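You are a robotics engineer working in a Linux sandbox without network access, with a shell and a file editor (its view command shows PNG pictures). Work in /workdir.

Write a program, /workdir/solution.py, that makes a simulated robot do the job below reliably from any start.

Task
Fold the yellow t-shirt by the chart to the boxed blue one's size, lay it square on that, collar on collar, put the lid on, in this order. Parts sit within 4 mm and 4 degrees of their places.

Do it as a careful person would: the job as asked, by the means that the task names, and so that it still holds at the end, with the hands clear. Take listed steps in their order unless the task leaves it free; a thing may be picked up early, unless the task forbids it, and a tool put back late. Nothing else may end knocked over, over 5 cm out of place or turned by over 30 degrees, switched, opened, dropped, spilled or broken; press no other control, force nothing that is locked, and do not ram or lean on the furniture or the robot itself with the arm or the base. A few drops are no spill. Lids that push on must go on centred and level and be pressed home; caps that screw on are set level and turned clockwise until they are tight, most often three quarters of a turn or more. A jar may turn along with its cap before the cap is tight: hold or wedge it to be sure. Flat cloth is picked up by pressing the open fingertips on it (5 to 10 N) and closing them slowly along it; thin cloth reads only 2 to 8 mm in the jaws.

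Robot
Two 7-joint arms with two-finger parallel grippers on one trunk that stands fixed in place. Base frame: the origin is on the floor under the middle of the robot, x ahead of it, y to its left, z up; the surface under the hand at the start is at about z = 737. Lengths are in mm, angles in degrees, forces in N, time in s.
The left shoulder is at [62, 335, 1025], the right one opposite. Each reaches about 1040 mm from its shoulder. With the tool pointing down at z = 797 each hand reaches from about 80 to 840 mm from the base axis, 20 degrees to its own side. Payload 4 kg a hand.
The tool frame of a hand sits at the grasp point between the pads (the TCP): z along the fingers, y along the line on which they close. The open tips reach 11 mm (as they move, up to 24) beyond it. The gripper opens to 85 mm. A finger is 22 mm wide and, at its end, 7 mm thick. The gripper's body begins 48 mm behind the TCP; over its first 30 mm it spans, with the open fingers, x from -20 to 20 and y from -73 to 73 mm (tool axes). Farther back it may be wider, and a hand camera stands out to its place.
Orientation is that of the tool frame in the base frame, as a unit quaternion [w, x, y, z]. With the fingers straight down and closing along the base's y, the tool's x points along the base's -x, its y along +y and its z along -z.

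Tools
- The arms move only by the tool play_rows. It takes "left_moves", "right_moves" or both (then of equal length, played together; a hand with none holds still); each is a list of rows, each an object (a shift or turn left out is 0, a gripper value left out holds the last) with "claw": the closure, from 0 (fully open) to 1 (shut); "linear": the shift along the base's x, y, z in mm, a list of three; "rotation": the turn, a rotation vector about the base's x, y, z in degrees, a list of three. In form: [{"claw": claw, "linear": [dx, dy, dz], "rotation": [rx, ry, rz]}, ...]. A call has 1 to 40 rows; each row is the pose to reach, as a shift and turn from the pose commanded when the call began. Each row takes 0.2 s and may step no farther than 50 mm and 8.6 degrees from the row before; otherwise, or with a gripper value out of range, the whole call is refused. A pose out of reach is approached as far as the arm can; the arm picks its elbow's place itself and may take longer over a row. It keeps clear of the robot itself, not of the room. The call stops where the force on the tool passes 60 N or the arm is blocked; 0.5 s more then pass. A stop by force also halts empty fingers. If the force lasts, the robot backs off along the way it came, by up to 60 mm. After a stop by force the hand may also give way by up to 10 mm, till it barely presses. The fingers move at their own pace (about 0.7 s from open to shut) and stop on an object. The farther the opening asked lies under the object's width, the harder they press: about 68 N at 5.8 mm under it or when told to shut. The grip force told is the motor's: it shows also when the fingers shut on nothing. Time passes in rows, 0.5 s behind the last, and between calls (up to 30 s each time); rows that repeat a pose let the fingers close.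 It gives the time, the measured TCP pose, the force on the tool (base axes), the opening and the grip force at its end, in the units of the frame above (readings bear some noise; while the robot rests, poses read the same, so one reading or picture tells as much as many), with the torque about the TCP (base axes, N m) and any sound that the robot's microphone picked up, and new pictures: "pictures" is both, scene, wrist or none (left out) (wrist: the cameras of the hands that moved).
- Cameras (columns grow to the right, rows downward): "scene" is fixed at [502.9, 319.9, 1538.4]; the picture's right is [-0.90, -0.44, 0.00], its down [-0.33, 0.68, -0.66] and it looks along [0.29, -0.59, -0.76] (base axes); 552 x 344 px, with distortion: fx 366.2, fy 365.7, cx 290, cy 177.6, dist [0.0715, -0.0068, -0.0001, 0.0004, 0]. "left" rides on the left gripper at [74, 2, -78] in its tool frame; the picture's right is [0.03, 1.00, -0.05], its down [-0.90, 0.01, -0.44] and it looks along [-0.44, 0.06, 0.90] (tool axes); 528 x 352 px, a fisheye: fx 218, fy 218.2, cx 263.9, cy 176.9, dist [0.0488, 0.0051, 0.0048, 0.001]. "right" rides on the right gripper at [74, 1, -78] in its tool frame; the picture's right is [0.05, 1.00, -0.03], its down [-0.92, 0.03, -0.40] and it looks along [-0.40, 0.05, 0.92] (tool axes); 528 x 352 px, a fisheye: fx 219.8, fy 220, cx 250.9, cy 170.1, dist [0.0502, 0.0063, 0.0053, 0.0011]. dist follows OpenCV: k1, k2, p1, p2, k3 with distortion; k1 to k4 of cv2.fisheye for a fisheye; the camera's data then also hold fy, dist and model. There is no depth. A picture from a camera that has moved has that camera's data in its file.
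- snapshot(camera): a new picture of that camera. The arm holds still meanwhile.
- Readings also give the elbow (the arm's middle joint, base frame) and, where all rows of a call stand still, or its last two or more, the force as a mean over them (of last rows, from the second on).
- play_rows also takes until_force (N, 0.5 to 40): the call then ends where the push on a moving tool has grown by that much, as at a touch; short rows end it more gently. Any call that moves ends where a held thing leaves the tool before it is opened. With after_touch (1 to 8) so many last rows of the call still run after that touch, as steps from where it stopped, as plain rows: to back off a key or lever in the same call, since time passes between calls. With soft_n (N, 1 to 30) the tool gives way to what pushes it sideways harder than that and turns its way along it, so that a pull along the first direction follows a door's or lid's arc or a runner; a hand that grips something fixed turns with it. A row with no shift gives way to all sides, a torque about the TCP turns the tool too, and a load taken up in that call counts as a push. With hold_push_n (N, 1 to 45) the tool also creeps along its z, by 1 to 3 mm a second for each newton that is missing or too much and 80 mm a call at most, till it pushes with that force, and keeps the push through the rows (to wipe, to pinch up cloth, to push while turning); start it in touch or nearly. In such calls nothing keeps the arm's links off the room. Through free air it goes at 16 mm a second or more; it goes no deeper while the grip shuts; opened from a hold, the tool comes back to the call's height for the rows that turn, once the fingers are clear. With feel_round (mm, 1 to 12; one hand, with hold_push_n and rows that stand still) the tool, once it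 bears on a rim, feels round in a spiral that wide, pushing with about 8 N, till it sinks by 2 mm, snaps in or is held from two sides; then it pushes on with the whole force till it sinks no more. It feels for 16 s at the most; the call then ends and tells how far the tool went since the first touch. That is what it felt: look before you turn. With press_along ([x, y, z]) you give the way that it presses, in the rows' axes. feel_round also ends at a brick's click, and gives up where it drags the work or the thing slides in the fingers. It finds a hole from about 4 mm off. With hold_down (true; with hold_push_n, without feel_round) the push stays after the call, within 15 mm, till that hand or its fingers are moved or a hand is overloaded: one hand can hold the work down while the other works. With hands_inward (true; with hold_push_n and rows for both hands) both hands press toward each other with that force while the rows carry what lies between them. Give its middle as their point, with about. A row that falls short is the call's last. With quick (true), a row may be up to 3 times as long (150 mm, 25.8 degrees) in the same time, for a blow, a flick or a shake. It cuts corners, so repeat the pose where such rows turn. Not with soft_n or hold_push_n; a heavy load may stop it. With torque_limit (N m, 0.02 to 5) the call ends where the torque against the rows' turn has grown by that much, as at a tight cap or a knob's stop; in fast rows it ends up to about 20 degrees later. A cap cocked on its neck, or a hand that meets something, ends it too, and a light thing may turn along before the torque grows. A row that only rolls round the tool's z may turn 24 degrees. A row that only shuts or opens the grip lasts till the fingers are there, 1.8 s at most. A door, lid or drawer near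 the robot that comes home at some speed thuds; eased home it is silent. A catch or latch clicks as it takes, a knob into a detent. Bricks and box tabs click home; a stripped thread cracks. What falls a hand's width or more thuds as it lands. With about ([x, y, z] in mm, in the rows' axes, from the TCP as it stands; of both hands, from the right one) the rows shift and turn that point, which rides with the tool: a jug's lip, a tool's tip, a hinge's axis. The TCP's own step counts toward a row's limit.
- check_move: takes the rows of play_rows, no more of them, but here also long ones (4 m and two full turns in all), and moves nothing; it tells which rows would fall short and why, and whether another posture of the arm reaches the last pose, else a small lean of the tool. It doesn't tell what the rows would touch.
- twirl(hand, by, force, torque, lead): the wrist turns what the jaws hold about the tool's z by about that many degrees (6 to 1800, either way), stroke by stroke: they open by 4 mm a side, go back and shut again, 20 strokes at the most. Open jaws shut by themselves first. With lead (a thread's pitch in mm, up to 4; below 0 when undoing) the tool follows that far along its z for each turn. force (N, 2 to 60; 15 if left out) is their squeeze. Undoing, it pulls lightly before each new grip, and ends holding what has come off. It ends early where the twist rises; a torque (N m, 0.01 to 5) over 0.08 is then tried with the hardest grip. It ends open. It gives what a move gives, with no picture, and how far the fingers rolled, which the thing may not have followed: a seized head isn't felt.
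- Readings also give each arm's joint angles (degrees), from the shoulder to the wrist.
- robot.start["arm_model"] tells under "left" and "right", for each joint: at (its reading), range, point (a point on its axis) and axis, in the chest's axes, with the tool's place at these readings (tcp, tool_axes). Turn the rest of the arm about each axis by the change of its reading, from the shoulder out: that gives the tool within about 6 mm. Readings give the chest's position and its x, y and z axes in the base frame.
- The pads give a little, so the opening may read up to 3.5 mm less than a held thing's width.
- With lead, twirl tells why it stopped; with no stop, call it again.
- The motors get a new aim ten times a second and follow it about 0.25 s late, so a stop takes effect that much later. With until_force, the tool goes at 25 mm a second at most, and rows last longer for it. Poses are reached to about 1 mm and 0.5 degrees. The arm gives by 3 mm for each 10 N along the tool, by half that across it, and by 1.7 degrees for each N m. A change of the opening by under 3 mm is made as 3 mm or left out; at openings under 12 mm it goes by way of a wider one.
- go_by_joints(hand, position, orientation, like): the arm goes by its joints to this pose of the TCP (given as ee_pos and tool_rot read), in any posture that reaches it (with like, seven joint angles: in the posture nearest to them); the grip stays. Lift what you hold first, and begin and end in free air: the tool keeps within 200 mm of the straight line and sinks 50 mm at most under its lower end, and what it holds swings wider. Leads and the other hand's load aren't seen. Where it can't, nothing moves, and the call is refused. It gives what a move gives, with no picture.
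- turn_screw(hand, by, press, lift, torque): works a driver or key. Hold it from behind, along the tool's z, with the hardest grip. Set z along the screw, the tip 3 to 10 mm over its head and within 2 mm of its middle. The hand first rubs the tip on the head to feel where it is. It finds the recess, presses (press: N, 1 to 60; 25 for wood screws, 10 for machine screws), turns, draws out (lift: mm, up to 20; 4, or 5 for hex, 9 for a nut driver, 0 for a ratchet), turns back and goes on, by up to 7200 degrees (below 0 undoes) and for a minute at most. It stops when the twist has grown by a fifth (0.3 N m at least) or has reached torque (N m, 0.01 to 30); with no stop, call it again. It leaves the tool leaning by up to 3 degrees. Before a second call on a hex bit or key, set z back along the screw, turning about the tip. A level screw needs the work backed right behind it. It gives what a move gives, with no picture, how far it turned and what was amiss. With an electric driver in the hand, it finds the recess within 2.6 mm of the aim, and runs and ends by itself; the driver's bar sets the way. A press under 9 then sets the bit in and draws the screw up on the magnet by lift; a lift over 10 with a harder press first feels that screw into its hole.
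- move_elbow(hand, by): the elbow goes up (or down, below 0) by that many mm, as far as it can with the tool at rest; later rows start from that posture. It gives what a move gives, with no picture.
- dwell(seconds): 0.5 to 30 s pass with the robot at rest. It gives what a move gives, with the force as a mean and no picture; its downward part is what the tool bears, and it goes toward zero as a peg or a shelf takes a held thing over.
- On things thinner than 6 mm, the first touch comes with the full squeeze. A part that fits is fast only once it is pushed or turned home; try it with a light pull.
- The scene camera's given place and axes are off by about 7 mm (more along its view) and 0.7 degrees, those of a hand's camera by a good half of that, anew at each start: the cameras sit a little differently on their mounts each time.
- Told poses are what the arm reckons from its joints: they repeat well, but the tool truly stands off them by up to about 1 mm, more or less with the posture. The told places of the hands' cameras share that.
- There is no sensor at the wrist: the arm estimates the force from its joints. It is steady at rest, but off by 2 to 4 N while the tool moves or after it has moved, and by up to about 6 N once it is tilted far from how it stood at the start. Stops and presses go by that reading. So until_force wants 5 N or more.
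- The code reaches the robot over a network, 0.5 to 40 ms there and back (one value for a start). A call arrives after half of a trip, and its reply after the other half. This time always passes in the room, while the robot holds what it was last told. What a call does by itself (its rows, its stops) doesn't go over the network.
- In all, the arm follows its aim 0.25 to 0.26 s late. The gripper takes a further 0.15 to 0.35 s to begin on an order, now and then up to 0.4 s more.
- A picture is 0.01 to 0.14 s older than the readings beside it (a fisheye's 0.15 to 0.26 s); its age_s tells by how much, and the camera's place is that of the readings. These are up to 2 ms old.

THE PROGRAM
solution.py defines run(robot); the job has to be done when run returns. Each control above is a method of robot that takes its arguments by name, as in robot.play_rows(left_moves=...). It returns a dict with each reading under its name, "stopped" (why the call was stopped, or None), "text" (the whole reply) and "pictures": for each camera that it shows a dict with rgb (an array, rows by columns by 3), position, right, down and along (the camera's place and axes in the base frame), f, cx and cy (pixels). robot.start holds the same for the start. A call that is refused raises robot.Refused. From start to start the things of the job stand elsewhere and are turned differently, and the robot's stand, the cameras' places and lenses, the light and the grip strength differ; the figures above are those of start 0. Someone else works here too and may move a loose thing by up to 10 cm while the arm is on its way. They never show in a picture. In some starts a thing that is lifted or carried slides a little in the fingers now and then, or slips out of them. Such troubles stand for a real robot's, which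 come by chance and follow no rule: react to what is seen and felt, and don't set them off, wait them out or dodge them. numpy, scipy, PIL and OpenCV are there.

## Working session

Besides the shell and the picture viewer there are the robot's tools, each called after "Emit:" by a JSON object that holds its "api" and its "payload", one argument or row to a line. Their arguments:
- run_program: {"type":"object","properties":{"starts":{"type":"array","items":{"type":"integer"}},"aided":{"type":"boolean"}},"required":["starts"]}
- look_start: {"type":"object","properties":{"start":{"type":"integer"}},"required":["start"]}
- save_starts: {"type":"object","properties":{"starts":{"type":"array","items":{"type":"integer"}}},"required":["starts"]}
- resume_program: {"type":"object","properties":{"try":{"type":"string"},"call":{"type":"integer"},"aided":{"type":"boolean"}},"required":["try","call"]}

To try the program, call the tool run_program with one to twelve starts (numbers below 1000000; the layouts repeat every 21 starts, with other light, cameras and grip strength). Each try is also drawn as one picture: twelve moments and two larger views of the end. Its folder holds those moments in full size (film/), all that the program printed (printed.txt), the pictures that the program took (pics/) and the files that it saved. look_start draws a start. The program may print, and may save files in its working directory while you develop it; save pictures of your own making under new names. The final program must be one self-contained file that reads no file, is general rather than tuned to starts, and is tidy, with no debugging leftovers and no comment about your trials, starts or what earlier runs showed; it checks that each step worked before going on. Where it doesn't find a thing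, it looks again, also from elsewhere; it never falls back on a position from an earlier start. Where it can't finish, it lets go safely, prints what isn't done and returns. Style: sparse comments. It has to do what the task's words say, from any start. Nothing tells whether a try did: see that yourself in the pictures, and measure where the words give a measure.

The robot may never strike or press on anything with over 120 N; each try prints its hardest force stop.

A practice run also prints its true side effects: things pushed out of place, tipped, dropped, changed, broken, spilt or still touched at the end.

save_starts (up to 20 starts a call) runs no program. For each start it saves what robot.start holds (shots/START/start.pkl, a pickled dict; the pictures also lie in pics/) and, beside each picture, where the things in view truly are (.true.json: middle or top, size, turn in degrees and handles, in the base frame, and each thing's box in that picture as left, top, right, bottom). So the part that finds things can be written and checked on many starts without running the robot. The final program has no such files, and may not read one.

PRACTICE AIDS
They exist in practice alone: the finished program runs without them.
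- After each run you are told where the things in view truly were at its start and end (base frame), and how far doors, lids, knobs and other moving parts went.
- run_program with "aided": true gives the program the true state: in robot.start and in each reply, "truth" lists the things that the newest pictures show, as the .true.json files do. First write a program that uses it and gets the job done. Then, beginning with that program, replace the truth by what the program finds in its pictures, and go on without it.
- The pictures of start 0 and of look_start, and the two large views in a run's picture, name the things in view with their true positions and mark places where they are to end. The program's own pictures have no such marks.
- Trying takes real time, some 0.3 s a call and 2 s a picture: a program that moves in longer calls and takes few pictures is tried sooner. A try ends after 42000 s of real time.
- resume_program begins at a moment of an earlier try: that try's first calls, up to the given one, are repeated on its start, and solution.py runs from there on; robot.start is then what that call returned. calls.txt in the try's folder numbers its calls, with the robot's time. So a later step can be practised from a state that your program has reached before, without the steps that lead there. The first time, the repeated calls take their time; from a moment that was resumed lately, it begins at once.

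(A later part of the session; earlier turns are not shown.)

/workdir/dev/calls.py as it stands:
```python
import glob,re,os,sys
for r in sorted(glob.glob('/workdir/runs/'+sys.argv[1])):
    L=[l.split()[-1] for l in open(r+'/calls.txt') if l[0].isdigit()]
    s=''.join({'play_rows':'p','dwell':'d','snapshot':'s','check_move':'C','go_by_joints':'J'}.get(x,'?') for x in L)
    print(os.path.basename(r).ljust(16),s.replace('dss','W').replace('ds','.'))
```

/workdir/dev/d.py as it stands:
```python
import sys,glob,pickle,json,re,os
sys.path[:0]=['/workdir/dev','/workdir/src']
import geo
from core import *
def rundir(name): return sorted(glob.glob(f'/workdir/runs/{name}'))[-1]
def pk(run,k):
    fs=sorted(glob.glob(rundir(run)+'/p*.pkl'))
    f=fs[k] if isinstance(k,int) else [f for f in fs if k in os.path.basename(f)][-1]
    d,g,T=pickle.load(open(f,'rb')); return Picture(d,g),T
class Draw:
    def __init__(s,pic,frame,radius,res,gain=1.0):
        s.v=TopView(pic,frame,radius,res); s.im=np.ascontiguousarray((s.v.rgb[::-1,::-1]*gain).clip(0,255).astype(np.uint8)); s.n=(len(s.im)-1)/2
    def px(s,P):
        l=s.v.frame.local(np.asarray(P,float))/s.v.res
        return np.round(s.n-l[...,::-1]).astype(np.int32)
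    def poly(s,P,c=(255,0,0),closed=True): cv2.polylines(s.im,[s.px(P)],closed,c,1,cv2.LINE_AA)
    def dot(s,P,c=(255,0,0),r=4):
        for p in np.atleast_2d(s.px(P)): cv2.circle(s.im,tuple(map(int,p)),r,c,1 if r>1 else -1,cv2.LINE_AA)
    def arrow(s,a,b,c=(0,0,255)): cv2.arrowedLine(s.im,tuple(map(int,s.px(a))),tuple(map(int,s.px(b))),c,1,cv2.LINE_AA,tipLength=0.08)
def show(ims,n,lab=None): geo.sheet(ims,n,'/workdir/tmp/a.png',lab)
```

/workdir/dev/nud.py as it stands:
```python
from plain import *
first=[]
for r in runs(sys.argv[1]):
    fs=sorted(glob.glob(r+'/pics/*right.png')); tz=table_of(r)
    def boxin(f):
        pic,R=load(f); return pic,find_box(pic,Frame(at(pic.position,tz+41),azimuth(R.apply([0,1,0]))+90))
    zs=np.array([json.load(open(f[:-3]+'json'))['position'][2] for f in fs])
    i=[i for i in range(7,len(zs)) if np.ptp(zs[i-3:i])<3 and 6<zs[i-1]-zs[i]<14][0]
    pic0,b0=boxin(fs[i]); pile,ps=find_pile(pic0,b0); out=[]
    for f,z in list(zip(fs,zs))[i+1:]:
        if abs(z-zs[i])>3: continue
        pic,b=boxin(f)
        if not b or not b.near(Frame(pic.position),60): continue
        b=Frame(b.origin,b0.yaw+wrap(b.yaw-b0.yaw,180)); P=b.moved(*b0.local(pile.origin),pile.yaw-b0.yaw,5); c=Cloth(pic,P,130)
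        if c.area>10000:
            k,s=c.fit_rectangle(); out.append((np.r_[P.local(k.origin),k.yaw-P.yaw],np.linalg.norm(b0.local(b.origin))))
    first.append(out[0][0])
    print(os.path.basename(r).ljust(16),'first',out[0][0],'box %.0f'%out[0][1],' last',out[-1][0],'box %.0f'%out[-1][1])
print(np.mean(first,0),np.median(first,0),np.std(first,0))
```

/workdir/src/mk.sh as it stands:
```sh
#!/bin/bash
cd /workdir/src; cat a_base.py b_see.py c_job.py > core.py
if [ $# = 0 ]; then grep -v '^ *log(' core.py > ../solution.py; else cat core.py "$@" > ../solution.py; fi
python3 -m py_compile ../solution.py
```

```bash
cd /workdir/runs; for d in 046_* 047_* 048_* 049_*; do echo $d; grep -E "RESULT|>>> slide|draw_along" -A1 $d/log.txt | grep -v "^--" | cut -c1-130; done
```

```text
046_start630011
RESULT [-5.5 -2. ] -2.58 [168.6 149.8] [160.5 152.8] [0. 0.] 7.75
#13 [15s t=229.1] draw_along:1048 stop=None
       right [ 488.  -589.4  811.5] F [0.5, 0.5, -0.3] o 85.1 0.0 q [ -4  48  46  95 -41  56 -66]
#14 [27s t=231.1] draw_along:1049 stop=None
       right [ 488.  -588.9  778.7] F [-0.4, -0.2, 1.4] o 85.1 0.5 q [ -5  51  44  96 -43  52 -64]
#15 [42s t=232.3] draw_along:1051 stop=None
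       right [ 488.9 -589.5  784.2] F [-0.7, 1.1, -0.1] o 67.2 0.2 q [ -5  50  44  96 -43  52 -64]
#16 [49s t=233.0] draw_along:1052 stop=None
       right [ 489.3 -589.7  814.4] F [0.6, -0.2, 0.1] o 67.2 0.0 q [ -4  48  46  94 -40  56 -66]
RESULT [-4.  -2.5] -2.11 [168.5 146.5] [160.5 152.8] [-3.1 -0.1] 7.84
#21 [60s t=242.4] draw_along:1048 stop=None
       right [ 484.3 -586.2  811.5] F [-0.5, 0.2, -0.2] o 85.1 0.1 q [ -4  48  46  96 -41  55 -66]
#22 [69s t=244.2] draw_along:1049 stop=None
       right [ 484.2 -585.9  778.6] F [0.2, 0.8, 1.2] o 85.1 0.1 q [ -5  51  44  97 -44  52 -64]
#23 [84s t=245.4] draw_along:1051 stop=None
       right [ 484.8 -586.4  783.3] F [0.2, 0.8, 1.5] o 68.3 0.5 q [ -5  50  45  97 -44  52 -64]
#24 [95s t=246.3] draw_along:1052 stop=None
       right [ 485.5 -586.2  814.1] F [-1.0, -0.7, -0.6] o 68.3 0.1 q [ -4  47  47  96 -41  55 -66]
RESULT [-0.8 -3. ] -2.33 [170.  144.7] [160.5 152.8] [-7.   0.4] 7.93
#28 === square_up -> None
047_start630007
RESULT [-5.3 -3.3] 0.62 [167.7 162.6] [160.7 152.6] [0. 0.] 9.98
#13 [16s t=226.5] draw_along:1048 stop=None
       right [ 456.7 -628.9  813.9] F [-0.6, 1.0, 2.4] o 85.3 0.1 q [-17  44  32  95 -28  50 -66]
#14 [29s t=228.5] draw_along:1049 stop=None
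       right [ 456.  -628.3  781.8] F [-1.3, 3.0, 4.3] o 85.3 0.1 q [-18  46  30  96 -31  46 -64]
#15 [41s t=229.6] draw_along:1051 stop=None
       right [ 458.  -629.1  787.4] F [-0.8, 1.8, 2.0] o 67.6 0.9 q [-18  46  31  96 -30  47 -64]
#16 [49s t=230.5] draw_along:1052 stop=None
       right [ 457.6 -629.   817.4] F [-0.4, 1.8, 2.3] o 67.3 0.0 q [-17  43  32  95 -28  51 -66]
RESULT [-2.9 -3.2] -0.11 [166.6 160. ] [160.7 152.6] [-2.5 -0.2] 11.51
#20 >>> slide
#21 [60s t=237.4] slide:972 stop=None
RESULT [-1.6 -1.4] 0.01 [164.9 159.7] [160.7 152.6] [-0.4  3. ] 11.15
#27 === square_up -> None
048_start210006
RESULT [11.7  5.2] 0.44 [165.4 150.2] [160.6 152.9] [0. 0.] 9.21
#13 [18s t=223.4] draw_along:1048 stop=None
       right [ 615.6 -259.1  814.3] F [-1.0, 1.1, -1.0] o 85.0 0.1 q [   7   47    0   79    0   54 -100]
#14 [32s t=225.2] draw_along:1049 stop=None
       right [ 615.9 -258.8  783. ] F [-2.2, 0.5, 3.0] o 85.0 0.5 q [  7  50   0  81   0  50 -99]
#15 [45s t=226.3] draw_along:1051 stop=None
       right [ 611.1 -258.9  789.4] F [-0.3, -1.0, -0.1] o 60.5 1.5 q [  8  49   0  82   0  50 -99]
#16 [52s t=227.0] draw_along:1052 stop=None
       right [ 610.7 -258.9  819.2] F [-2.6, 0.3, -2.0] o 60.5 0.0 q [  8  46   0  81   0  53 -99]
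RESULT [0.1 3. ] -0.49 [161.3 151. ] [160.6 152.9] [3. 0.] 7.54
#20 === square_up -> None
049_start420018
RESULT [-8.4 -0. ] 0.08 [164.2 155.8] [157.7 149.9] [0. 0.] 8.39
#13 [719s t=223.3] draw_along:1048 stop=None
       right [ 633.7 -384.6  818.2] F [-0.1, 0.9, 1.2] o 85.1 0.1 q [  8  50  26  76 -24  59 -84]
#14 [730s t=225.3] draw_along:1049 stop=None
       right [ 633.8 -384.3  784.9] F [-0.9, 1.0, 1.8] o 85.1 0.7 q [  8  53  25  78 -25  55 -83]
#15 [740s t=226.5] draw_along:1051 stop=None
       right [ 636.1 -384.6  790.8] F [-1.5, 0.5, 1.4] o 63.2 0.5 q [  8  53  26  76 -24  56 -83]
#16 [746s t=227.2] draw_along:1052 stop=None
       right [ 636.3 -385.1  820.7] F [-1.4, 1.3, -0.7] o 63.2 0.0 q [  8  50  26  76 -23  60 -84]
RESULT [-2.9 -0. ] 0.60 [166. 152.] [157.7 149.9] [-7.  -0.8] 8.38
#20 === square_up -> None
```

```bash
cd /workdir/dev; cat judge.py | head -60; ls ../runs/046_*/ ../runs/046_*/pics
```

```text
from plain import *
# judge.py RUNS [only|all] [every]
ims=[];labs=[]; every='every' in sys.argv
for r in runs(sys.argv[1],sys.argv[2] if len(sys.argv)>2 and sys.argv[2][0].isdigit() else None):
    fs=sorted(glob.glob(r+'/pics/*right.png')); tz=table_of(r)
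    def boxin(f):
        pic,R=load(f); return pic,find_box(pic,Frame(at(pic.position,tz+41),azimuth(R.apply([0,1,0]))+90))
    zs=np.array([json.load(open(f[:-3]+'json'))['position'][2] for f in fs])
    i=[i for i in range(7,len(zs)) if np.ptp(zs[i-3:i])<3 and 6<zs[i-1]-zs[i]<14][0]
    pic0,b0=boxin(fs[i]); pile,ps=find_pile(pic0,b0); got=[]
    for f,z in list(zip(fs,zs))[i+1:]:
        if abs(z-zs[i])>3: continue
        pic,b=boxin(f)
        if not b or not b.near(Frame(pic.position),60): continue
        b=Frame(b.origin,b0.yaw+wrap(b.yaw-b0.yaw,180)); P=b.moved(*b0.local(pile.origin),pile.yaw-b0.yaw,5); c=Cloth(pic,P,130)
        if c.area>10000: got.append((pic,P,c))
    if not got: print(os.path.basename(r),'NOT IN BOX',open(r+'/printed.txt').read().strip())
    for pic,P,c in (got[:-1] or got) if every else got[-1:]:
        k,s=c.fit_rectangle(); l=P.local(c.outline)
        print(os.path.basename(r),'off',P.local(k.origin),'bb',(l.max(0)+l.min(0))/2,round(k.yaw-P.yaw,1),'size',s-ps,'ext',np.ptp(l,axis=0)-ps,'past blue',round(beyond(P,ps,c.outline).max(),1),'own',round(beyond(k,s,c.outline).max(),1),stick(c,k)[0],open(r+'/printed.txt').read().strip())
        D=Draw(pic,P,112,0.8 if every else 0.62); D.poly(P(*(np.array([(1,1),(1,-1),(-1,-1),(-1,1)])*ps/2).T),(0,0,255)); ims.append(D.im); labs.append(os.path.basename(r))
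show(ims,6 if every else 4,labs)
../runs/046_start630011/:
calls.txt
film
film.png
log.txt
p000_right.pkl
p003_right.pkl
p006_right.pkl
p009_right.pkl
p012_right.pkl
p020_right.pkl
p028_right.pkl
pics
printed.txt
solution.py
state000.pk
state009.pk

../runs/046_start630011/pics:
149_right.json
149_right.png
152_right.json
152_right.png
155_right.json
155_right.png
159_right.json
159_right.png
162_right.json
162_right.png
171_right.json
171_right.png
180_right.json
180_right.png
```

```bash
cd /workdir; python3 - <<'E'
import glob
from PIL import Image
rows=[]
for r in ('046','047','048','049'):
    fs=sorted(glob.glob(f'runs/{r}_*/pics/*right.png'))[4:]
    rows.append([Image.open(f).crop((120,0,390,220)).resize((540,440),Image.LANCZOS) for f in (fs[0],fs[-1])])
S=Image.new('RGB',(540*4,880))
for i,r in enumerate(rows):
    for j,im in enumerate(r): S.paste(im,(540*i,440*j))
S.resize((1800,733)).save('tmp/a.png')
E
```

```text
(no output)
```

View /workdir/tmp/a.png

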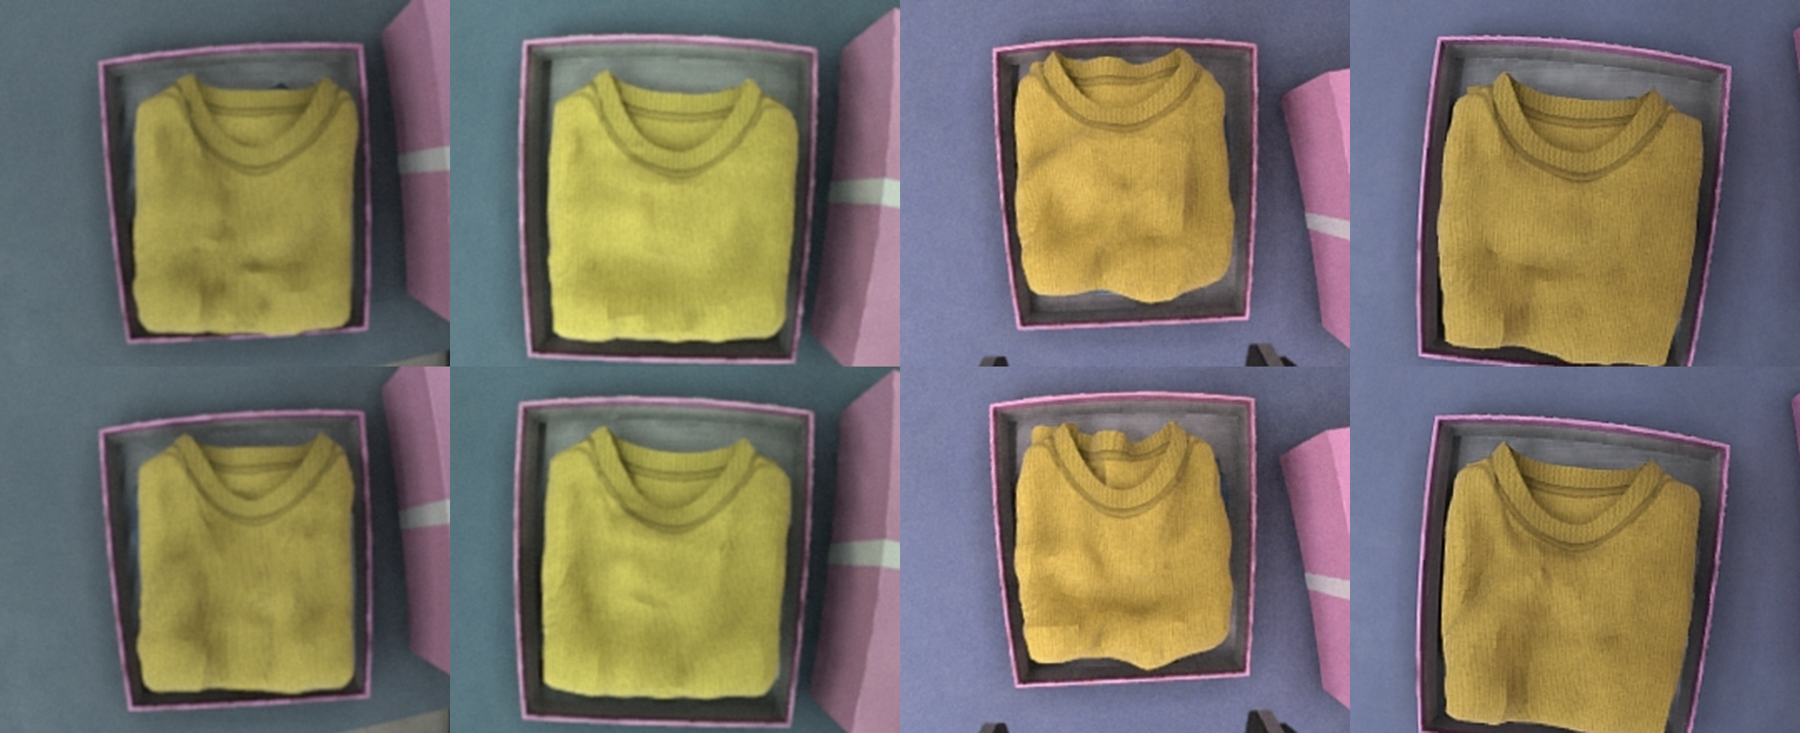

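```bash
cd /workdir/src; ./mk.sh; awk 'length>120{print FILENAME": "FNR}' ../solution.py; wc -l ../solution.py; grep -n "log(" ../solution.py; python3 -m pyflakes ../solution.py 2>/dev/null; for k in a_base b_see c_job; do cp $k.py old/${k:0:1}050.py; done; cp ../solution.py old/solution050.py; md5sum ../solution.py
```

```text
1157 ../solution.py
376:        r, g, b = np.moveaxis(np.log(self.rgb + 10), -1, 0)
e5efc4fe91f3a40b5e33b9a4b9b012f3  ../solution.py
```

Emit:
{"api": "run_program", "payload": {
  "starts": [840000,840006,840007,840009,840011,840013,840014,840015,840016,840018,840019,840020]
}}

```text
start 840000: the program ran to its end; ended at 238 s after 139 calls; force stops 0; side effects: none; picture: runs/050_start840000/film.png
truly, at the start (base frame, mm): yellow baby t-shirt middle [732.0, 55.0, 740.0], its own corners (two of the hem, then the upper outer ends) [[552.0, -65.0, 748.0], [552.0, 187.0, 741.0], [824.0, 262.0, 740.0], [809.0, -155.0, 738.0]], the middle of its top edge [891.0, 51.0, 739.0], 100% lying open; white bow lid middle [622.0, -568.0, 789.0], turned -85.0 degrees; folded blue baby t-shirt middle [659.0, -270.0, 754.0]; baby gift box middle [661.0, -269.0, 757.0], turned -94.0 degrees
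truly, at the end (base frame, mm): yellow baby t-shirt middle [650.0, -272.0, 775.0], its own corners (two of the hem, then the upper outer ends) [[751.0, -234.0, 777.0], [742.0, -333.0, 773.0], [666.0, -237.0, 778.0], [651.0, -305.0, 768.0]], the middle of its top edge [734.0, -285.0, 792.0], 27% lying open; white bow lid middle [663.0, -271.0, 793.0], turned -94.0 degrees; baby gift box middle [663.0, -269.0, 757.0], turned -94.0 degrees

start 840006: the program ran to its end; ended at 267 s after 157 calls; force stops 0; side effects: none; picture: runs/050_start840006/film.png
truly, at the start (base frame, mm): yellow baby t-shirt middle [718.0, 85.0, 746.0], its own corners (two of the hem, then the upper outer ends) [[524.0, -30.0, 744.0], [618.0, 137.0, 765.0], [807.0, 291.0, 743.0], [790.0, -125.0, 745.0]], the middle of its top edge [872.0, 80.0, 744.0], 95% lying open; white bow lid middle [670.0, -517.0, 793.0], turned -76.0 degrees; folded blue baby t-shirt middle [681.0, -263.0, 759.0]; baby gift box middle [683.0, -262.0, 762.0], turned -93.0 degrees
truly, at the end (base frame, mm): yellow baby t-shirt middle [666.0, -261.0, 779.0], its own corners (two of the hem, then the upper outer ends) [[757.0, -234.0, 776.0], [733.0, -297.0, 772.0], [675.0, -212.0, 778.0], [672.0, -303.0, 771.0]], the middle of its top edge [757.0, -267.0, 780.0], 26% lying open; white bow lid middle [679.0, -263.0, 797.0], turned -92.0 degrees; baby gift box middle [679.0, -262.0, 762.0], turned -92.0 degrees

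start 840007: the program ran to its end; ended at 243 s after 144 calls; force stops 0; side effects: none; picture: runs/050_start840007/film.png
truly, at the start (base frame, mm): yellow baby t-shirt middle [641.0, -327.0, 747.0], its own corners (two of the hem, then the upper outer ends) [[558.0, -255.0, 753.0], [571.0, -113.0, 748.0], [832.0, -215.0, 746.0], [577.0, -544.0, 746.0]], the middle of its top edge [765.0, -426.0, 745.0], 96% lying open; white bow lid middle [264.0, -776.0, 797.0], turned -130.0 degrees; folded blue baby t-shirt middle [395.0, -582.0, 760.0]; baby gift box middle [397.0, -583.0, 764.0], turned -127.0 degrees
truly, at the end (base frame, mm): yellow baby t-shirt middle [388.0, -575.0, 783.0], its own corners (two of the hem, then the upper outer ends) [[501.0, -584.0, 788.0], [412.0, -683.0, 779.0], [415.0, -552.0, 789.0], [374.0, -610.0, 775.0]], the middle of its top edge [460.0, -635.0, 778.0], 30% lying open; white bow lid middle [396.0, -582.0, 801.0], turned -127.0 degrees; baby gift box middle [397.0, -583.0, 764.0], turned -127.0 degrees

start 840009: the program ran to its end; ended at 214 s after 131 calls; force stops 0; side effects: none; picture: runs/050_start840009/film.png
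truly, at the start (base frame, mm): yellow baby t-shirt middle [713.0, -17.0, 751.0], its own corners (two of the hem, then the upper outer ends) [[506.0, -108.0, 750.0], [567.0, 125.0, 750.0], [841.0, 169.0, 751.0], [755.0, -240.0, 752.0]], the middle of its top edge [870.0, -50.0, 750.0], 100% lying open; white bow lid middle [587.0, -611.0, 800.0], turned -85.0 degrees; folded blue baby t-shirt middle [624.0, -375.0, 765.0]; baby gift box middle [626.0, -374.0, 769.0], turned -89.0 degrees
truly, at the end (base frame, mm): yellow baby t-shirt middle [615.0, -372.0, 787.0], its own corners (two of the hem, then the upper outer ends) [[706.0, -313.0, 786.0], [696.0, -455.0, 789.0], [620.0, -333.0, 792.0], [628.0, -411.0, 780.0]], the middle of its top edge [708.0, -376.0, 778.0], 31% lying open; white bow lid middle [627.0, -373.0, 804.0], turned -90.0 degrees; folded blue baby t-shirt middle [625.0, -375.0, 765.0]; baby gift box middle [628.0, -374.0, 769.0], turned -89.0 degrees

start 840011: the program ran to its end; ended at 241 s after 145 calls; force stops 0; side effects: none; picture: runs/050_start840011/film.png
truly, at the start (base frame, mm): yellow baby t-shirt middle [671.0, -281.0, 743.0], its own corners (two of the hem, then the upper outer ends) [[604.0, -247.0, 749.0], [586.0, -71.0, 744.0], [853.0, -155.0, 740.0], [623.0, -503.0, 742.0]], the middle of its top edge [800.0, -370.0, 741.0], 97% lying open; white bow lid middle [310.0, -735.0, 788.0], turned -126.0 degrees; folded blue baby t-shirt middle [436.0, -544.0, 755.0]; baby gift box middle [438.0, -544.0, 758.0], turned -131.0 degrees
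truly, at the end (base frame, mm): yellow baby t-shirt middle [426.0, -536.0, 777.0], its own corners (two of the hem, then the upper outer ends) [[509.0, -574.0, 777.0], [469.0, -619.0, 772.0], [451.0, -515.0, 778.0], [417.0, -568.0, 774.0]], the middle of its top edge [490.0, -595.0, 767.0], 26% lying open; white bow lid middle [438.0, -546.0, 792.0], turned -131.0 degrees; folded blue baby t-shirt middle [436.0, -544.0, 755.0]; baby gift box middle [438.0, -545.0, 758.0], turned -131.0 degrees

start 840013: the program ran to its end; ended at 258 s after 160 calls; force stops 0; side effects: none; picture: runs/050_start840013/film.png
truly, at the start (base frame, mm): yellow baby t-shirt middle [733.0, -98.0, 749.0], its own corners (two of the hem, then the upper outer ends) [[606.0, -91.0, 754.0], [584.0, 70.0, 750.0], [864.0, 83.0, 748.0], [768.0, -323.0, 748.0]], the middle of its top edge [888.0, -137.0, 747.0], 100% lying open; white bow lid middle [529.0, -688.0, 795.0], turned -103.0 degrees; folded blue baby t-shirt middle [657.0, -458.0, 762.0]; baby gift box middle [659.0, -457.0, 765.0], turned -99.0 degrees
truly, at the end (base frame, mm): yellow baby t-shirt middle [646.0, -454.0, 785.0], its own corners (two of the hem, then the upper outer ends) [[735.0, -445.0, 780.0], [731.0, -498.0, 779.0], [661.0, -418.0, 784.0], [651.0, -492.0, 784.0]], the middle of its top edge [733.0, -474.0, 787.0], 25% lying open; white bow lid middle [660.0, -458.0, 799.0], turned -99.0 degrees; folded blue baby t-shirt middle [658.0, -458.0, 761.0]; baby gift box middle [661.0, -458.0, 765.0], turned -99.0 degrees

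start 840014: the program ran to its end; ended at 237 s after 148 calls; force stops 0; side effects: none; picture: runs/050_start840014/film.png
truly, at the start (base frame, mm): yellow baby t-shirt middle [706.0, 53.0, 740.0], its own corners (two of the hem, then the upper outer ends) [[514.0, -68.0, 740.0], [534.0, 201.0, 742.0], [809.0, 255.0, 741.0], [778.0, -162.0, 741.0]], the middle of its top edge [866.0, 41.0, 739.0], 100% lying open; white bow lid middle [686.0, -591.0, 788.0], turned -79.0 degrees
truly, at the end (base frame, mm): yellow baby t-shirt middle [627.0, -339.0, 775.0], its own corners (two of the hem, then the upper outer ends) [[662.0, -264.0, 770.0], [709.0, -365.0, 771.0], [626.0, -291.0, 774.0], [662.0, -371.0, 769.0]], the middle of its top edge [715.0, -288.0, 765.0], 30% lying open; white bow lid middle [643.0, -331.0, 792.0], turned -59.0 degrees; folded blue baby t-shirt middle [643.0, -335.0, 753.0]; baby gift box middle [643.0, -332.0, 757.0], turned -58.0 degrees

start 840015: the program ran to its end; ended at 248 s after 142 calls; force stops 0; side effects: none; picture: runs/050_start840015/film.png
truly, at the start (base frame, mm): yellow baby t-shirt middle [705.0, 144.0, 735.0], its own corners (two of the hem, then the upper outer ends) [[534.0, -3.0, 733.0], [518.0, 266.0, 736.0], [787.0, 347.0, 734.0], [822.0, -30.0, 734.0]], the middle of its top edge [854.0, 142.0, 736.0], 98% lying open; white bow lid middle [735.0, -464.0, 784.0], turned -76.0 degrees
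truly, at the end (base frame, mm): yellow baby t-shirt middle [680.0, -228.0, 772.0], its own corners (two of the hem, then the upper outer ends) [[761.0, -158.0, 778.0], [785.0, -267.0, 777.0], [683.0, -189.0, 777.0], [689.0, -260.0, 763.0]], the middle of its top edge [765.0, -207.0, 780.0], 29% lying open; white bow lid middle [695.0, -223.0, 788.0], turned -77.0 degrees; baby gift box middle [694.0, -223.0, 752.0], turned -76.0 degrees

start 840016: the program ran to its end; ended at 246 s after 150 calls; force stops 0; side effects: none; picture: runs/050_start840016/film.png
truly, at the start (base frame, mm): yellow baby t-shirt middle [703.0, 24.0, 740.0], its own corners (two of the hem, then the upper outer ends) [[508.0, -88.0, 739.0], [547.0, 157.0, 740.0], [810.0, 222.0, 739.0], [767.0, -192.0, 741.0]], the middle of its top edge [863.0, 7.0, 739.0], 100% lying open; white bow lid middle [574.0, -619.0, 788.0], turned -103.0 degrees; folded blue baby t-shirt middle [616.0, -315.0, 754.0]; baby gift box middle [618.0, -314.0, 758.0], turned -105.0 degrees
truly, at the end (base frame, mm): yellow baby t-shirt middle [607.0, -312.0, 777.0], its own corners (two of the hem, then the upper outer ends) [[702.0, -309.0, 781.0], [678.0, -375.0, 771.0], [618.0, -284.0, 780.0], [605.0, -351.0, 777.0]], the middle of its top edge [693.0, -341.0, 768.0], 26% lying open; white bow lid middle [618.0, -315.0, 792.0], turned -106.0 degrees; folded blue baby t-shirt middle [616.0, -315.0, 754.0]; baby gift box middle [618.0, -314.0, 758.0], turned -105.0 degrees

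start 840018: the program ran to its end; ended at 279 s after 167 calls; force stops 0; side effects: none; picture: runs/050_start840018/film.png
truly, at the start (base frame, mm): yellow baby t-shirt middle [727.0, -62.0, 749.0], its own corners (two of the hem, then the upper outer ends) [[676.0, -111.0, 770.0], [571.0, 93.0, 761.0], [851.0, 122.0, 748.0], [755.0, -284.0, 746.0]], the middle of its top edge [874.0, -98.0, 747.0], 92% lying open; white bow lid middle [570.0, -663.0, 796.0], turned -95.0 degrees; folded blue baby t-shirt middle [567.0, -366.0, 762.0]; baby gift box middle [569.0, -365.0, 765.0], turned -106.0 degrees
truly, at the end (base frame, mm): yellow baby t-shirt middle [557.0, -362.0, 781.0], its own corners (two of the hem, then the upper outer ends) [[654.0, -346.0, 781.0], [630.0, -426.0, 778.0], [572.0, -332.0, 777.0], [557.0, -399.0, 774.0]], the middle of its top edge [641.0, -388.0, 777.0], 27% lying open; white bow lid middle [570.0, -364.0, 800.0], turned -106.0 degrees; folded blue baby t-shirt middle [568.0, -364.0, 761.0]; baby gift box middle [571.0, -364.0, 765.0], turned -106.0 degrees

start 840019: the program ran to its end; ended at 218 s after 134 calls; force stops 0; side effects: none; picture: runs/050_start840019/film.png
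truly, at the start (base frame, mm): yellow baby t-shirt middle [638.0, -296.0, 738.0], its own corners (two of the hem, then the upper outer ends) [[412.0, -305.0, 738.0], [564.0, -82.0, 741.0], [829.0, -173.0, 739.0], [593.0, -519.0, 739.0]], the middle of its top edge [771.0, -387.0, 738.0], 100% lying open; white bow lid middle [210.0, -791.0, 787.0], turned -117.0 degrees; folded blue baby t-shirt middle [396.0, -593.0, 752.0]; baby gift box middle [398.0, -593.0, 756.0], turned -118.0 degrees
truly, at the end (base frame, mm): yellow baby t-shirt middle [386.0, -585.0, 774.0], its own corners (two of the hem, then the upper outer ends) [[478.0, -592.0, 771.0], [441.0, -677.0, 771.0], [408.0, -550.0, 778.0], [371.0, -625.0, 774.0]], the middle of its top edge [464.0, -636.0, 765.0], 27% lying open; white bow lid middle [398.0, -593.0, 791.0], turned -118.0 degrees; folded blue baby t-shirt middle [396.0, -593.0, 752.0]; baby gift box middle [398.0, -593.0, 756.0], turned -118.0 degrees

start 840020: the program ran to its end; ended at 273 s after 169 calls; force stops 0; side effects: none; picture: runs/050_start840020/film.png
truly, at the start (base frame, mm): yellow baby t-shirt middle [643.0, -275.0, 751.0], its own corners (two of the hem, then the upper outer ends) [[425.0, -286.0, 749.0], [572.0, -61.0, 752.0], [671.0, -210.0, 761.0], [612.0, -495.0, 750.0]], the middle of its top edge [784.0, -356.0, 749.0], 92% lying open; white bow lid middle [277.0, -769.0, 799.0], turned -159.0 degrees; folded blue baby t-shirt middle [456.0, -555.0, 764.0]; baby gift box middle [458.0, -555.0, 768.0], turned -121.0 degrees
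truly, at the end (base frame, mm): yellow baby t-shirt middle [448.0, -554.0, 786.0], its own corners (two of the hem, then the upper outer ends) [[560.0, -559.0, 782.0], [495.0, -657.0, 785.0], [457.0, -527.0, 795.0], [444.0, -571.0, 776.0]], the middle of its top edge [525.0, -595.0, 801.0], 28% lying open; white bow lid middle [462.0, -557.0, 803.0], turned -120.0 degrees; folded blue baby t-shirt middle [456.0, -554.0, 763.0]; baby gift box middle [462.0, -556.0, 768.0], turned -120.0 degrees
```

```bash
cd /workdir/dev; md5sum ../solution.py; python3 judge.py '050_*'; python3 nud.py '050_*'; python3 calls.py '050_*'; cat ../runs/050_*/printed.txt
```

```text
e5efc4fe91f3a40b5e33b9a4b9b012f3  ../solution.py
050_start840000 off [-0.5 -1.7] bb [ 1. -3.] 2.4 size [4.6 6.3] ext [15.8 12.1] past blue 9.1 own 8.4 [10  6  8  4] 
050_start840006 off [-0.4  1.6] bb [2. 3.] -0.6 size [ 5.3 -6.4] ext [16.1 -2.7] past blue 10.0 own 7.4 [11  2  3  2] 
050_start840007 off [0.9 0.5] bb [4. 1.] -2.6 size [13.4 11.1] ext [27.2 17.2] past blue 17.6 own 10.1 [11  1  1  4] 
050_start840009 off [-0.4  1.3] bb [4. 0.] -2.3 size [11.2 13.1] ext [25.6 20.9] past blue 16.8 own 11.6 [14  2  6  5] 
050_start840011 off [-1.8 -0.4] bb [3. 1.] -0.7 size [ 5.1 -2.7] ext [18.9  3.7] past blue 12.5 own 11.3 [14  3  6  3] 
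050_start840013 off [-1.9  0.9] bb [0. 1.] -0.1 size [ 4.1 -4.5] ext [13.2 -2.3] past blue 6.6 own 6.5 [8 3 3 3] 
050_start840014 off [-1.  1.] bb [2. 3.] -1.9 size [18.5  0.7] ext [31.1  7.8] past blue 17.5 own 10.7 [12  3  8  2] 
050_start840015 off [-3.2 -1.5] bb [-0. -1.] 1.0 size [8.2 8.5] ext [16.1  9.8] past blue 8.0 own 6.4 [9 3 2 2] 
050_start840016 off [2.6 1.7] bb [8. 3.] -1.6 size [ 5.3 -5.9] ext [18.6  0.9] past blue 17.3 own 11.0 [13  2  4  5] 
050_start840018 off [-1.7 -2.8] bb [ 3. -2.] 0.2 size [ 3.7 -4.1] ext [12.3 -1.6] past blue 9.2 own 8.9 [10  1  3  3] 
050_start840019 off [-1.5  1.7] bb [2. 3.] 0.7 size [10. -4.] ext [19.6  0.3] past blue 11.8 own 8.7 [11  3  3  2] 
050_start840020 off [-0.6 -2. ] bb [ 2. -3.] 3.4 size [ 2.6 10.9] ext [13.4 16. ] past blue 11.0 own 6.5 [8 5 5 3] 
050_start840000  first [ 4.  -2.8  0.5] box 0  last [-0.5 -1.7  2.4] box 1
050_start840006  first [-4.9  4.  -0.1] box 0  last [-0.4  1.6 -0.6] box 4
050_start840007  first [ 0.9  0.6 -2.6] box 0  last [ 0.9  0.5 -2.6] box 1
050_start840009  first [-0.3  1.3 -2.4] box 1  last [-0.4  1.3 -2.3] box 1
050_start840011  first [-1.9 -0.3 -0.6] box 0  last [-1.8 -0.4 -0.7] box 0
050_start840013  first [-1.8  0.8  0.1] box 0  last [-1.9  0.9 -0.1] box 0
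050_start840014  first [-1.9  3.8 -3.2] box 1  last [-1.   1.  -1.9] box 1
050_start840015  first [-3.  -1.5  1.2] box 1  last [-3.2 -1.5  1. ] box 0
050_start840016  first [ 2.6  1.7 -1.9] box 0  last [ 2.6  1.7 -1.6] box 1
050_start840018  first [-2.  -5.9 -0.8] box 0  last [-1.7 -2.8  0.2] box 2
050_start840019  first [-1.7  1.7  0.8] box 0  last [-1.5  1.7  0.7] box 0
050_start840020  first [ 8.  -3.1  2.6] box 0  last [-0.6 -2.   3.4] box 3
[-0.2  0.  -0.5] [-1.7  0.7 -0.3] [3.4 2.8 1.6]
050_start840000  pp.ppppp.p.p.p.p.p.p.p.CpWpppppp.p.CpWpppppp.p.CpWpppWpppp.p.ppppp.pJpppp.pppp.pppppp.p.p.pppp.ppd.pdpppp.p
050_start840006  pp.ppppp.p.p.p.p.p.p.p.CpWpppp.CpWpppppp.p.CpWpppppp.p.CpWpppWpppp.p.ppppp.pJpppp.pppp.pppppp.ppppp.p.p.pppp.ppd.pdpppp.p
050_start840007  pp.p.ppppp.p.p.p.p.p.p.p.CpWpppp.CpWpppppp.p.CpWpppppp.p.CpWpppWpppp.p.ppppp.pJpppp.pppp.p.p.pppp.ppd.pdppp.p
050_start840009  pp.ppppp.p.p.p.p.p.p.p.CpWpppppp.p.CpWpppppp.p.CpWpppWpppp.p.ppppp.pJpppp.pppp.p.p.pppp.ppd.pdpppp.p
050_start840011  pp.p.ppppp.p.p.p.p.p.p.p.CpWpppp.CpWpppppp.p.CpWpppppp.p.CpWpppWpppp.p.ppppp.pJpppp.pppp.p.p.pppp.ppd.pdpppp.p
050_start840013  pp.ppppp.p.p.p.p.p.p.p.CpWpppp.CpWpppppp.p.CpWpppppp.p.CpWpppWpppp.p.ppppp.pJpppp.pppp.p.p.pppp.pppp.p.p.pppp.ppd.pdpppp.p
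050_start840014  pp.ppppp.p.p.p.p.p.p.p.CpWpppppp.p.CpWpppppp.p.CpWpppWpppp.p.ppppp.pJpppp.pppp.ppppp.ppppp.p.p.p.pppp.ppd.pdpppp.p
050_start840015  pp.ppppp.p.p.p.p.p.p.p.CpWpppp.CpWpppppp.p.CpWpppppp.p.CpWpppWpppp.p.ppppp.pJpppp.pppp.p.p.pppp.ppd.pdpppp.p
050_start840016  pp.ppppp.p.p.p.p.p.p.p.CpWpppppp.p.CpWpppppp.p.CpWpppWpppp.p.ppppp.pJpppp.pppp.p.p.pppp.ppdppp.p.p.pppp.ppd.pdppp.p
050_start840018  pp.ppppp.p.p.p.p.p.p.p.CpWpppp.CpWpppp.CpWpppppp.p.CpWpppppp.p.CpWpppWpppp.p.ppppp.pJpppp.pppp.ppppp.ppppp.p.p.pppp.ppd.pdpppp.p
050_start840019  pp.p.ppppp.p.p.p.p.p.p.p.CpWpppppp.p.CpWpppppp.p.CpWpppWpppp.p.ppppp.pJpppp.pppp.p.p.pppp.ppd.pdpppp.p
050_start840020  pp.p.ppppp.p.p.p.p.p.p.p.CCCCCCpWpppp.CpWpppp.CpWpppppp.p.CpWpppppp.p.CpWpppWpppp.p.ppppp.pJpppp.pppp.pppppp.p.p.pppp.ppd.pdpppp.p
```

View /workdir/tmp/a.png

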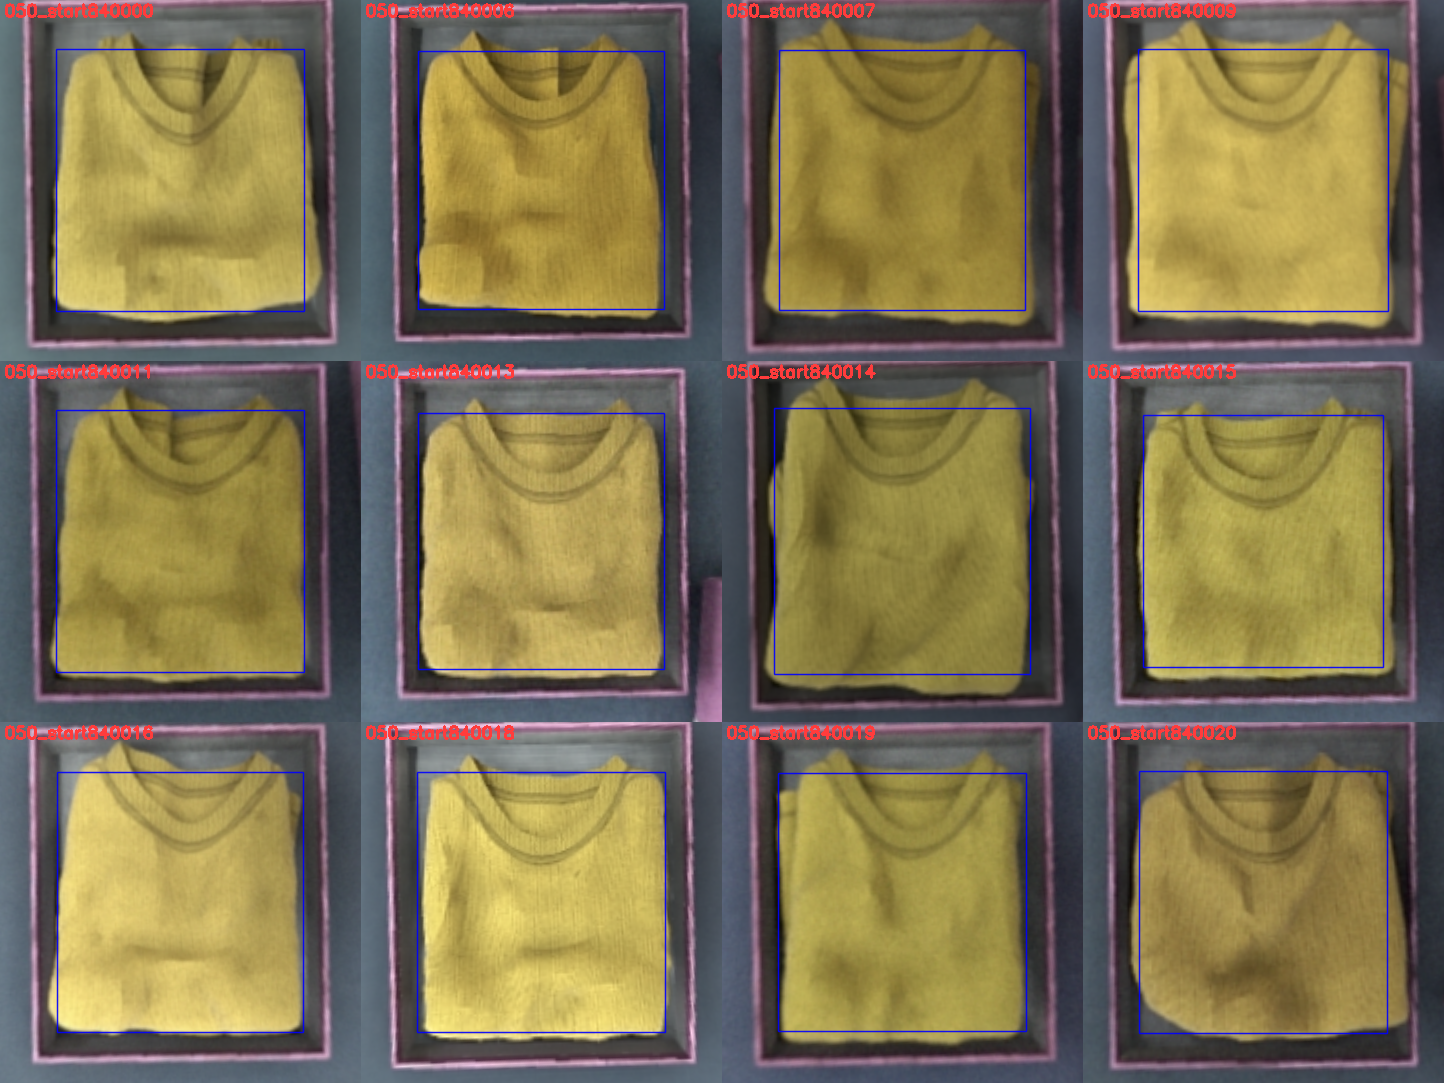

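```bash
cd /workdir/dev; grep -n "def runs" -A6 plain.py; python3 judge.py '050_*' 840000,840006,840020,840014,840018 every
```

```text
10:def runs(pat,only=None):
11-    rs=sorted(glob.glob(f'/workdir/runs/{pat}'),key=lambda r:int(re.findall(r'start(\d+)',r)[0]))
12-    return [r for r in rs if not only or re.findall(r'start(\d+)',r)[0] in only.split(',')]
13-def table_of(r):
14-    fs=sorted(glob.glob(r+'/pics/*right.png'))
15-    ds=[json.load(open(f[:-3]+'json')) for f in fs[:16]]; zs=np.array([d['position'][2] for d in ds])
16-    i=[i for i in range(7,len(zs)) if np.ptp(zs[i-3:i])<3 and 6<zs[i-1]-zs[i]<14][0]; z135=zs[i]
050_start840000 off [ 4.  -2.8] bb [ 7. -3.] 0.5 size [ 7.5 10.4] ext [19.8 16.1] past blue 16.9 own 9.5 [11  6  6  4] 
050_start840000 off [-0.3 -2.5] bb [ 1. -3.] -1.0 size [5.5 4.8] ext [15.8 12.1] past blue 9.1 own 5.9 [8 7 5 7] 
050_start840006 off [-4.9  4. ] bb [-1.  4.] -0.1 size [ 6.1 -3.8] ext [18.1 -0.7] past blue 10.0 own 9.8 [11  3  2  3] 
050_start840006 off [-0.9  4.6] bb [4. 4.] 0.5 size [ 5.6 -7.2] ext [16.1 -4.7] past blue 12.0 own 10.5 [12  3  2  4] 
050_start840006 off [-0.3  1.5] bb [2. 2.] -0.4 size [ 5.3 -6.8] ext [16.1 -4.7] past blue 10.0 own 7.5 [11  2  3  2] 
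050_start840014 off [-1.9  3.8] bb [3. 4.] -3.2 size [22.6  5.7] ext [37.1 13.8] past blue 21.5 own 9.5 [12  3  3  4] 
050_start840014 off [-0.5  0.6] bb [3. 3.] -3.4 size [18.6  1.2] ext [33.1 11.8] past blue 19.5 own 9.5 [11  3  7  2] 
050_start840014 off [-1.  1.] bb [2. 3.] -2.0 size [18.4  0.8] ext [31.1  7.8] past blue 17.5 own 10.8 [12  2  7  2] 
050_start840018 off [-2.  -5.9] bb [ 2. -5.] -0.8 size [ 4.8 -1.5] ext [14.3  0.4] past blue 9.2 own 8.2 [10  4  3  2] 
050_start840018 off [-2.  -3.5] bb [ 1. -3.] -0.1 size [ 3.7 -3.7] ext [12.3  0.4] past blue 7.2 own 7.4 [11  1  4  3] 
050_start840018 off [-1.8 -2.6] bb [ 2. -2.] 0.1 size [ 3.6 -3.9] ext [10.3 -1.6] past blue 7.2 own 7.3 [10  1  3  3] 
050_start840020 off [ 8.  -3.1] bb [10. -3.] 2.6 size [10.7 11.2] ext [17.4 20. ] past blue 18.7 own 7.3 [10  3  9  3] 
050_start840020 off [-0.3 -2. ] bb [ 2. -3.] 2.9 size [ 2.9 11.1] ext [13.4 16. ] past blue 11.0 own 5.8 [8 5 6 3] 
```

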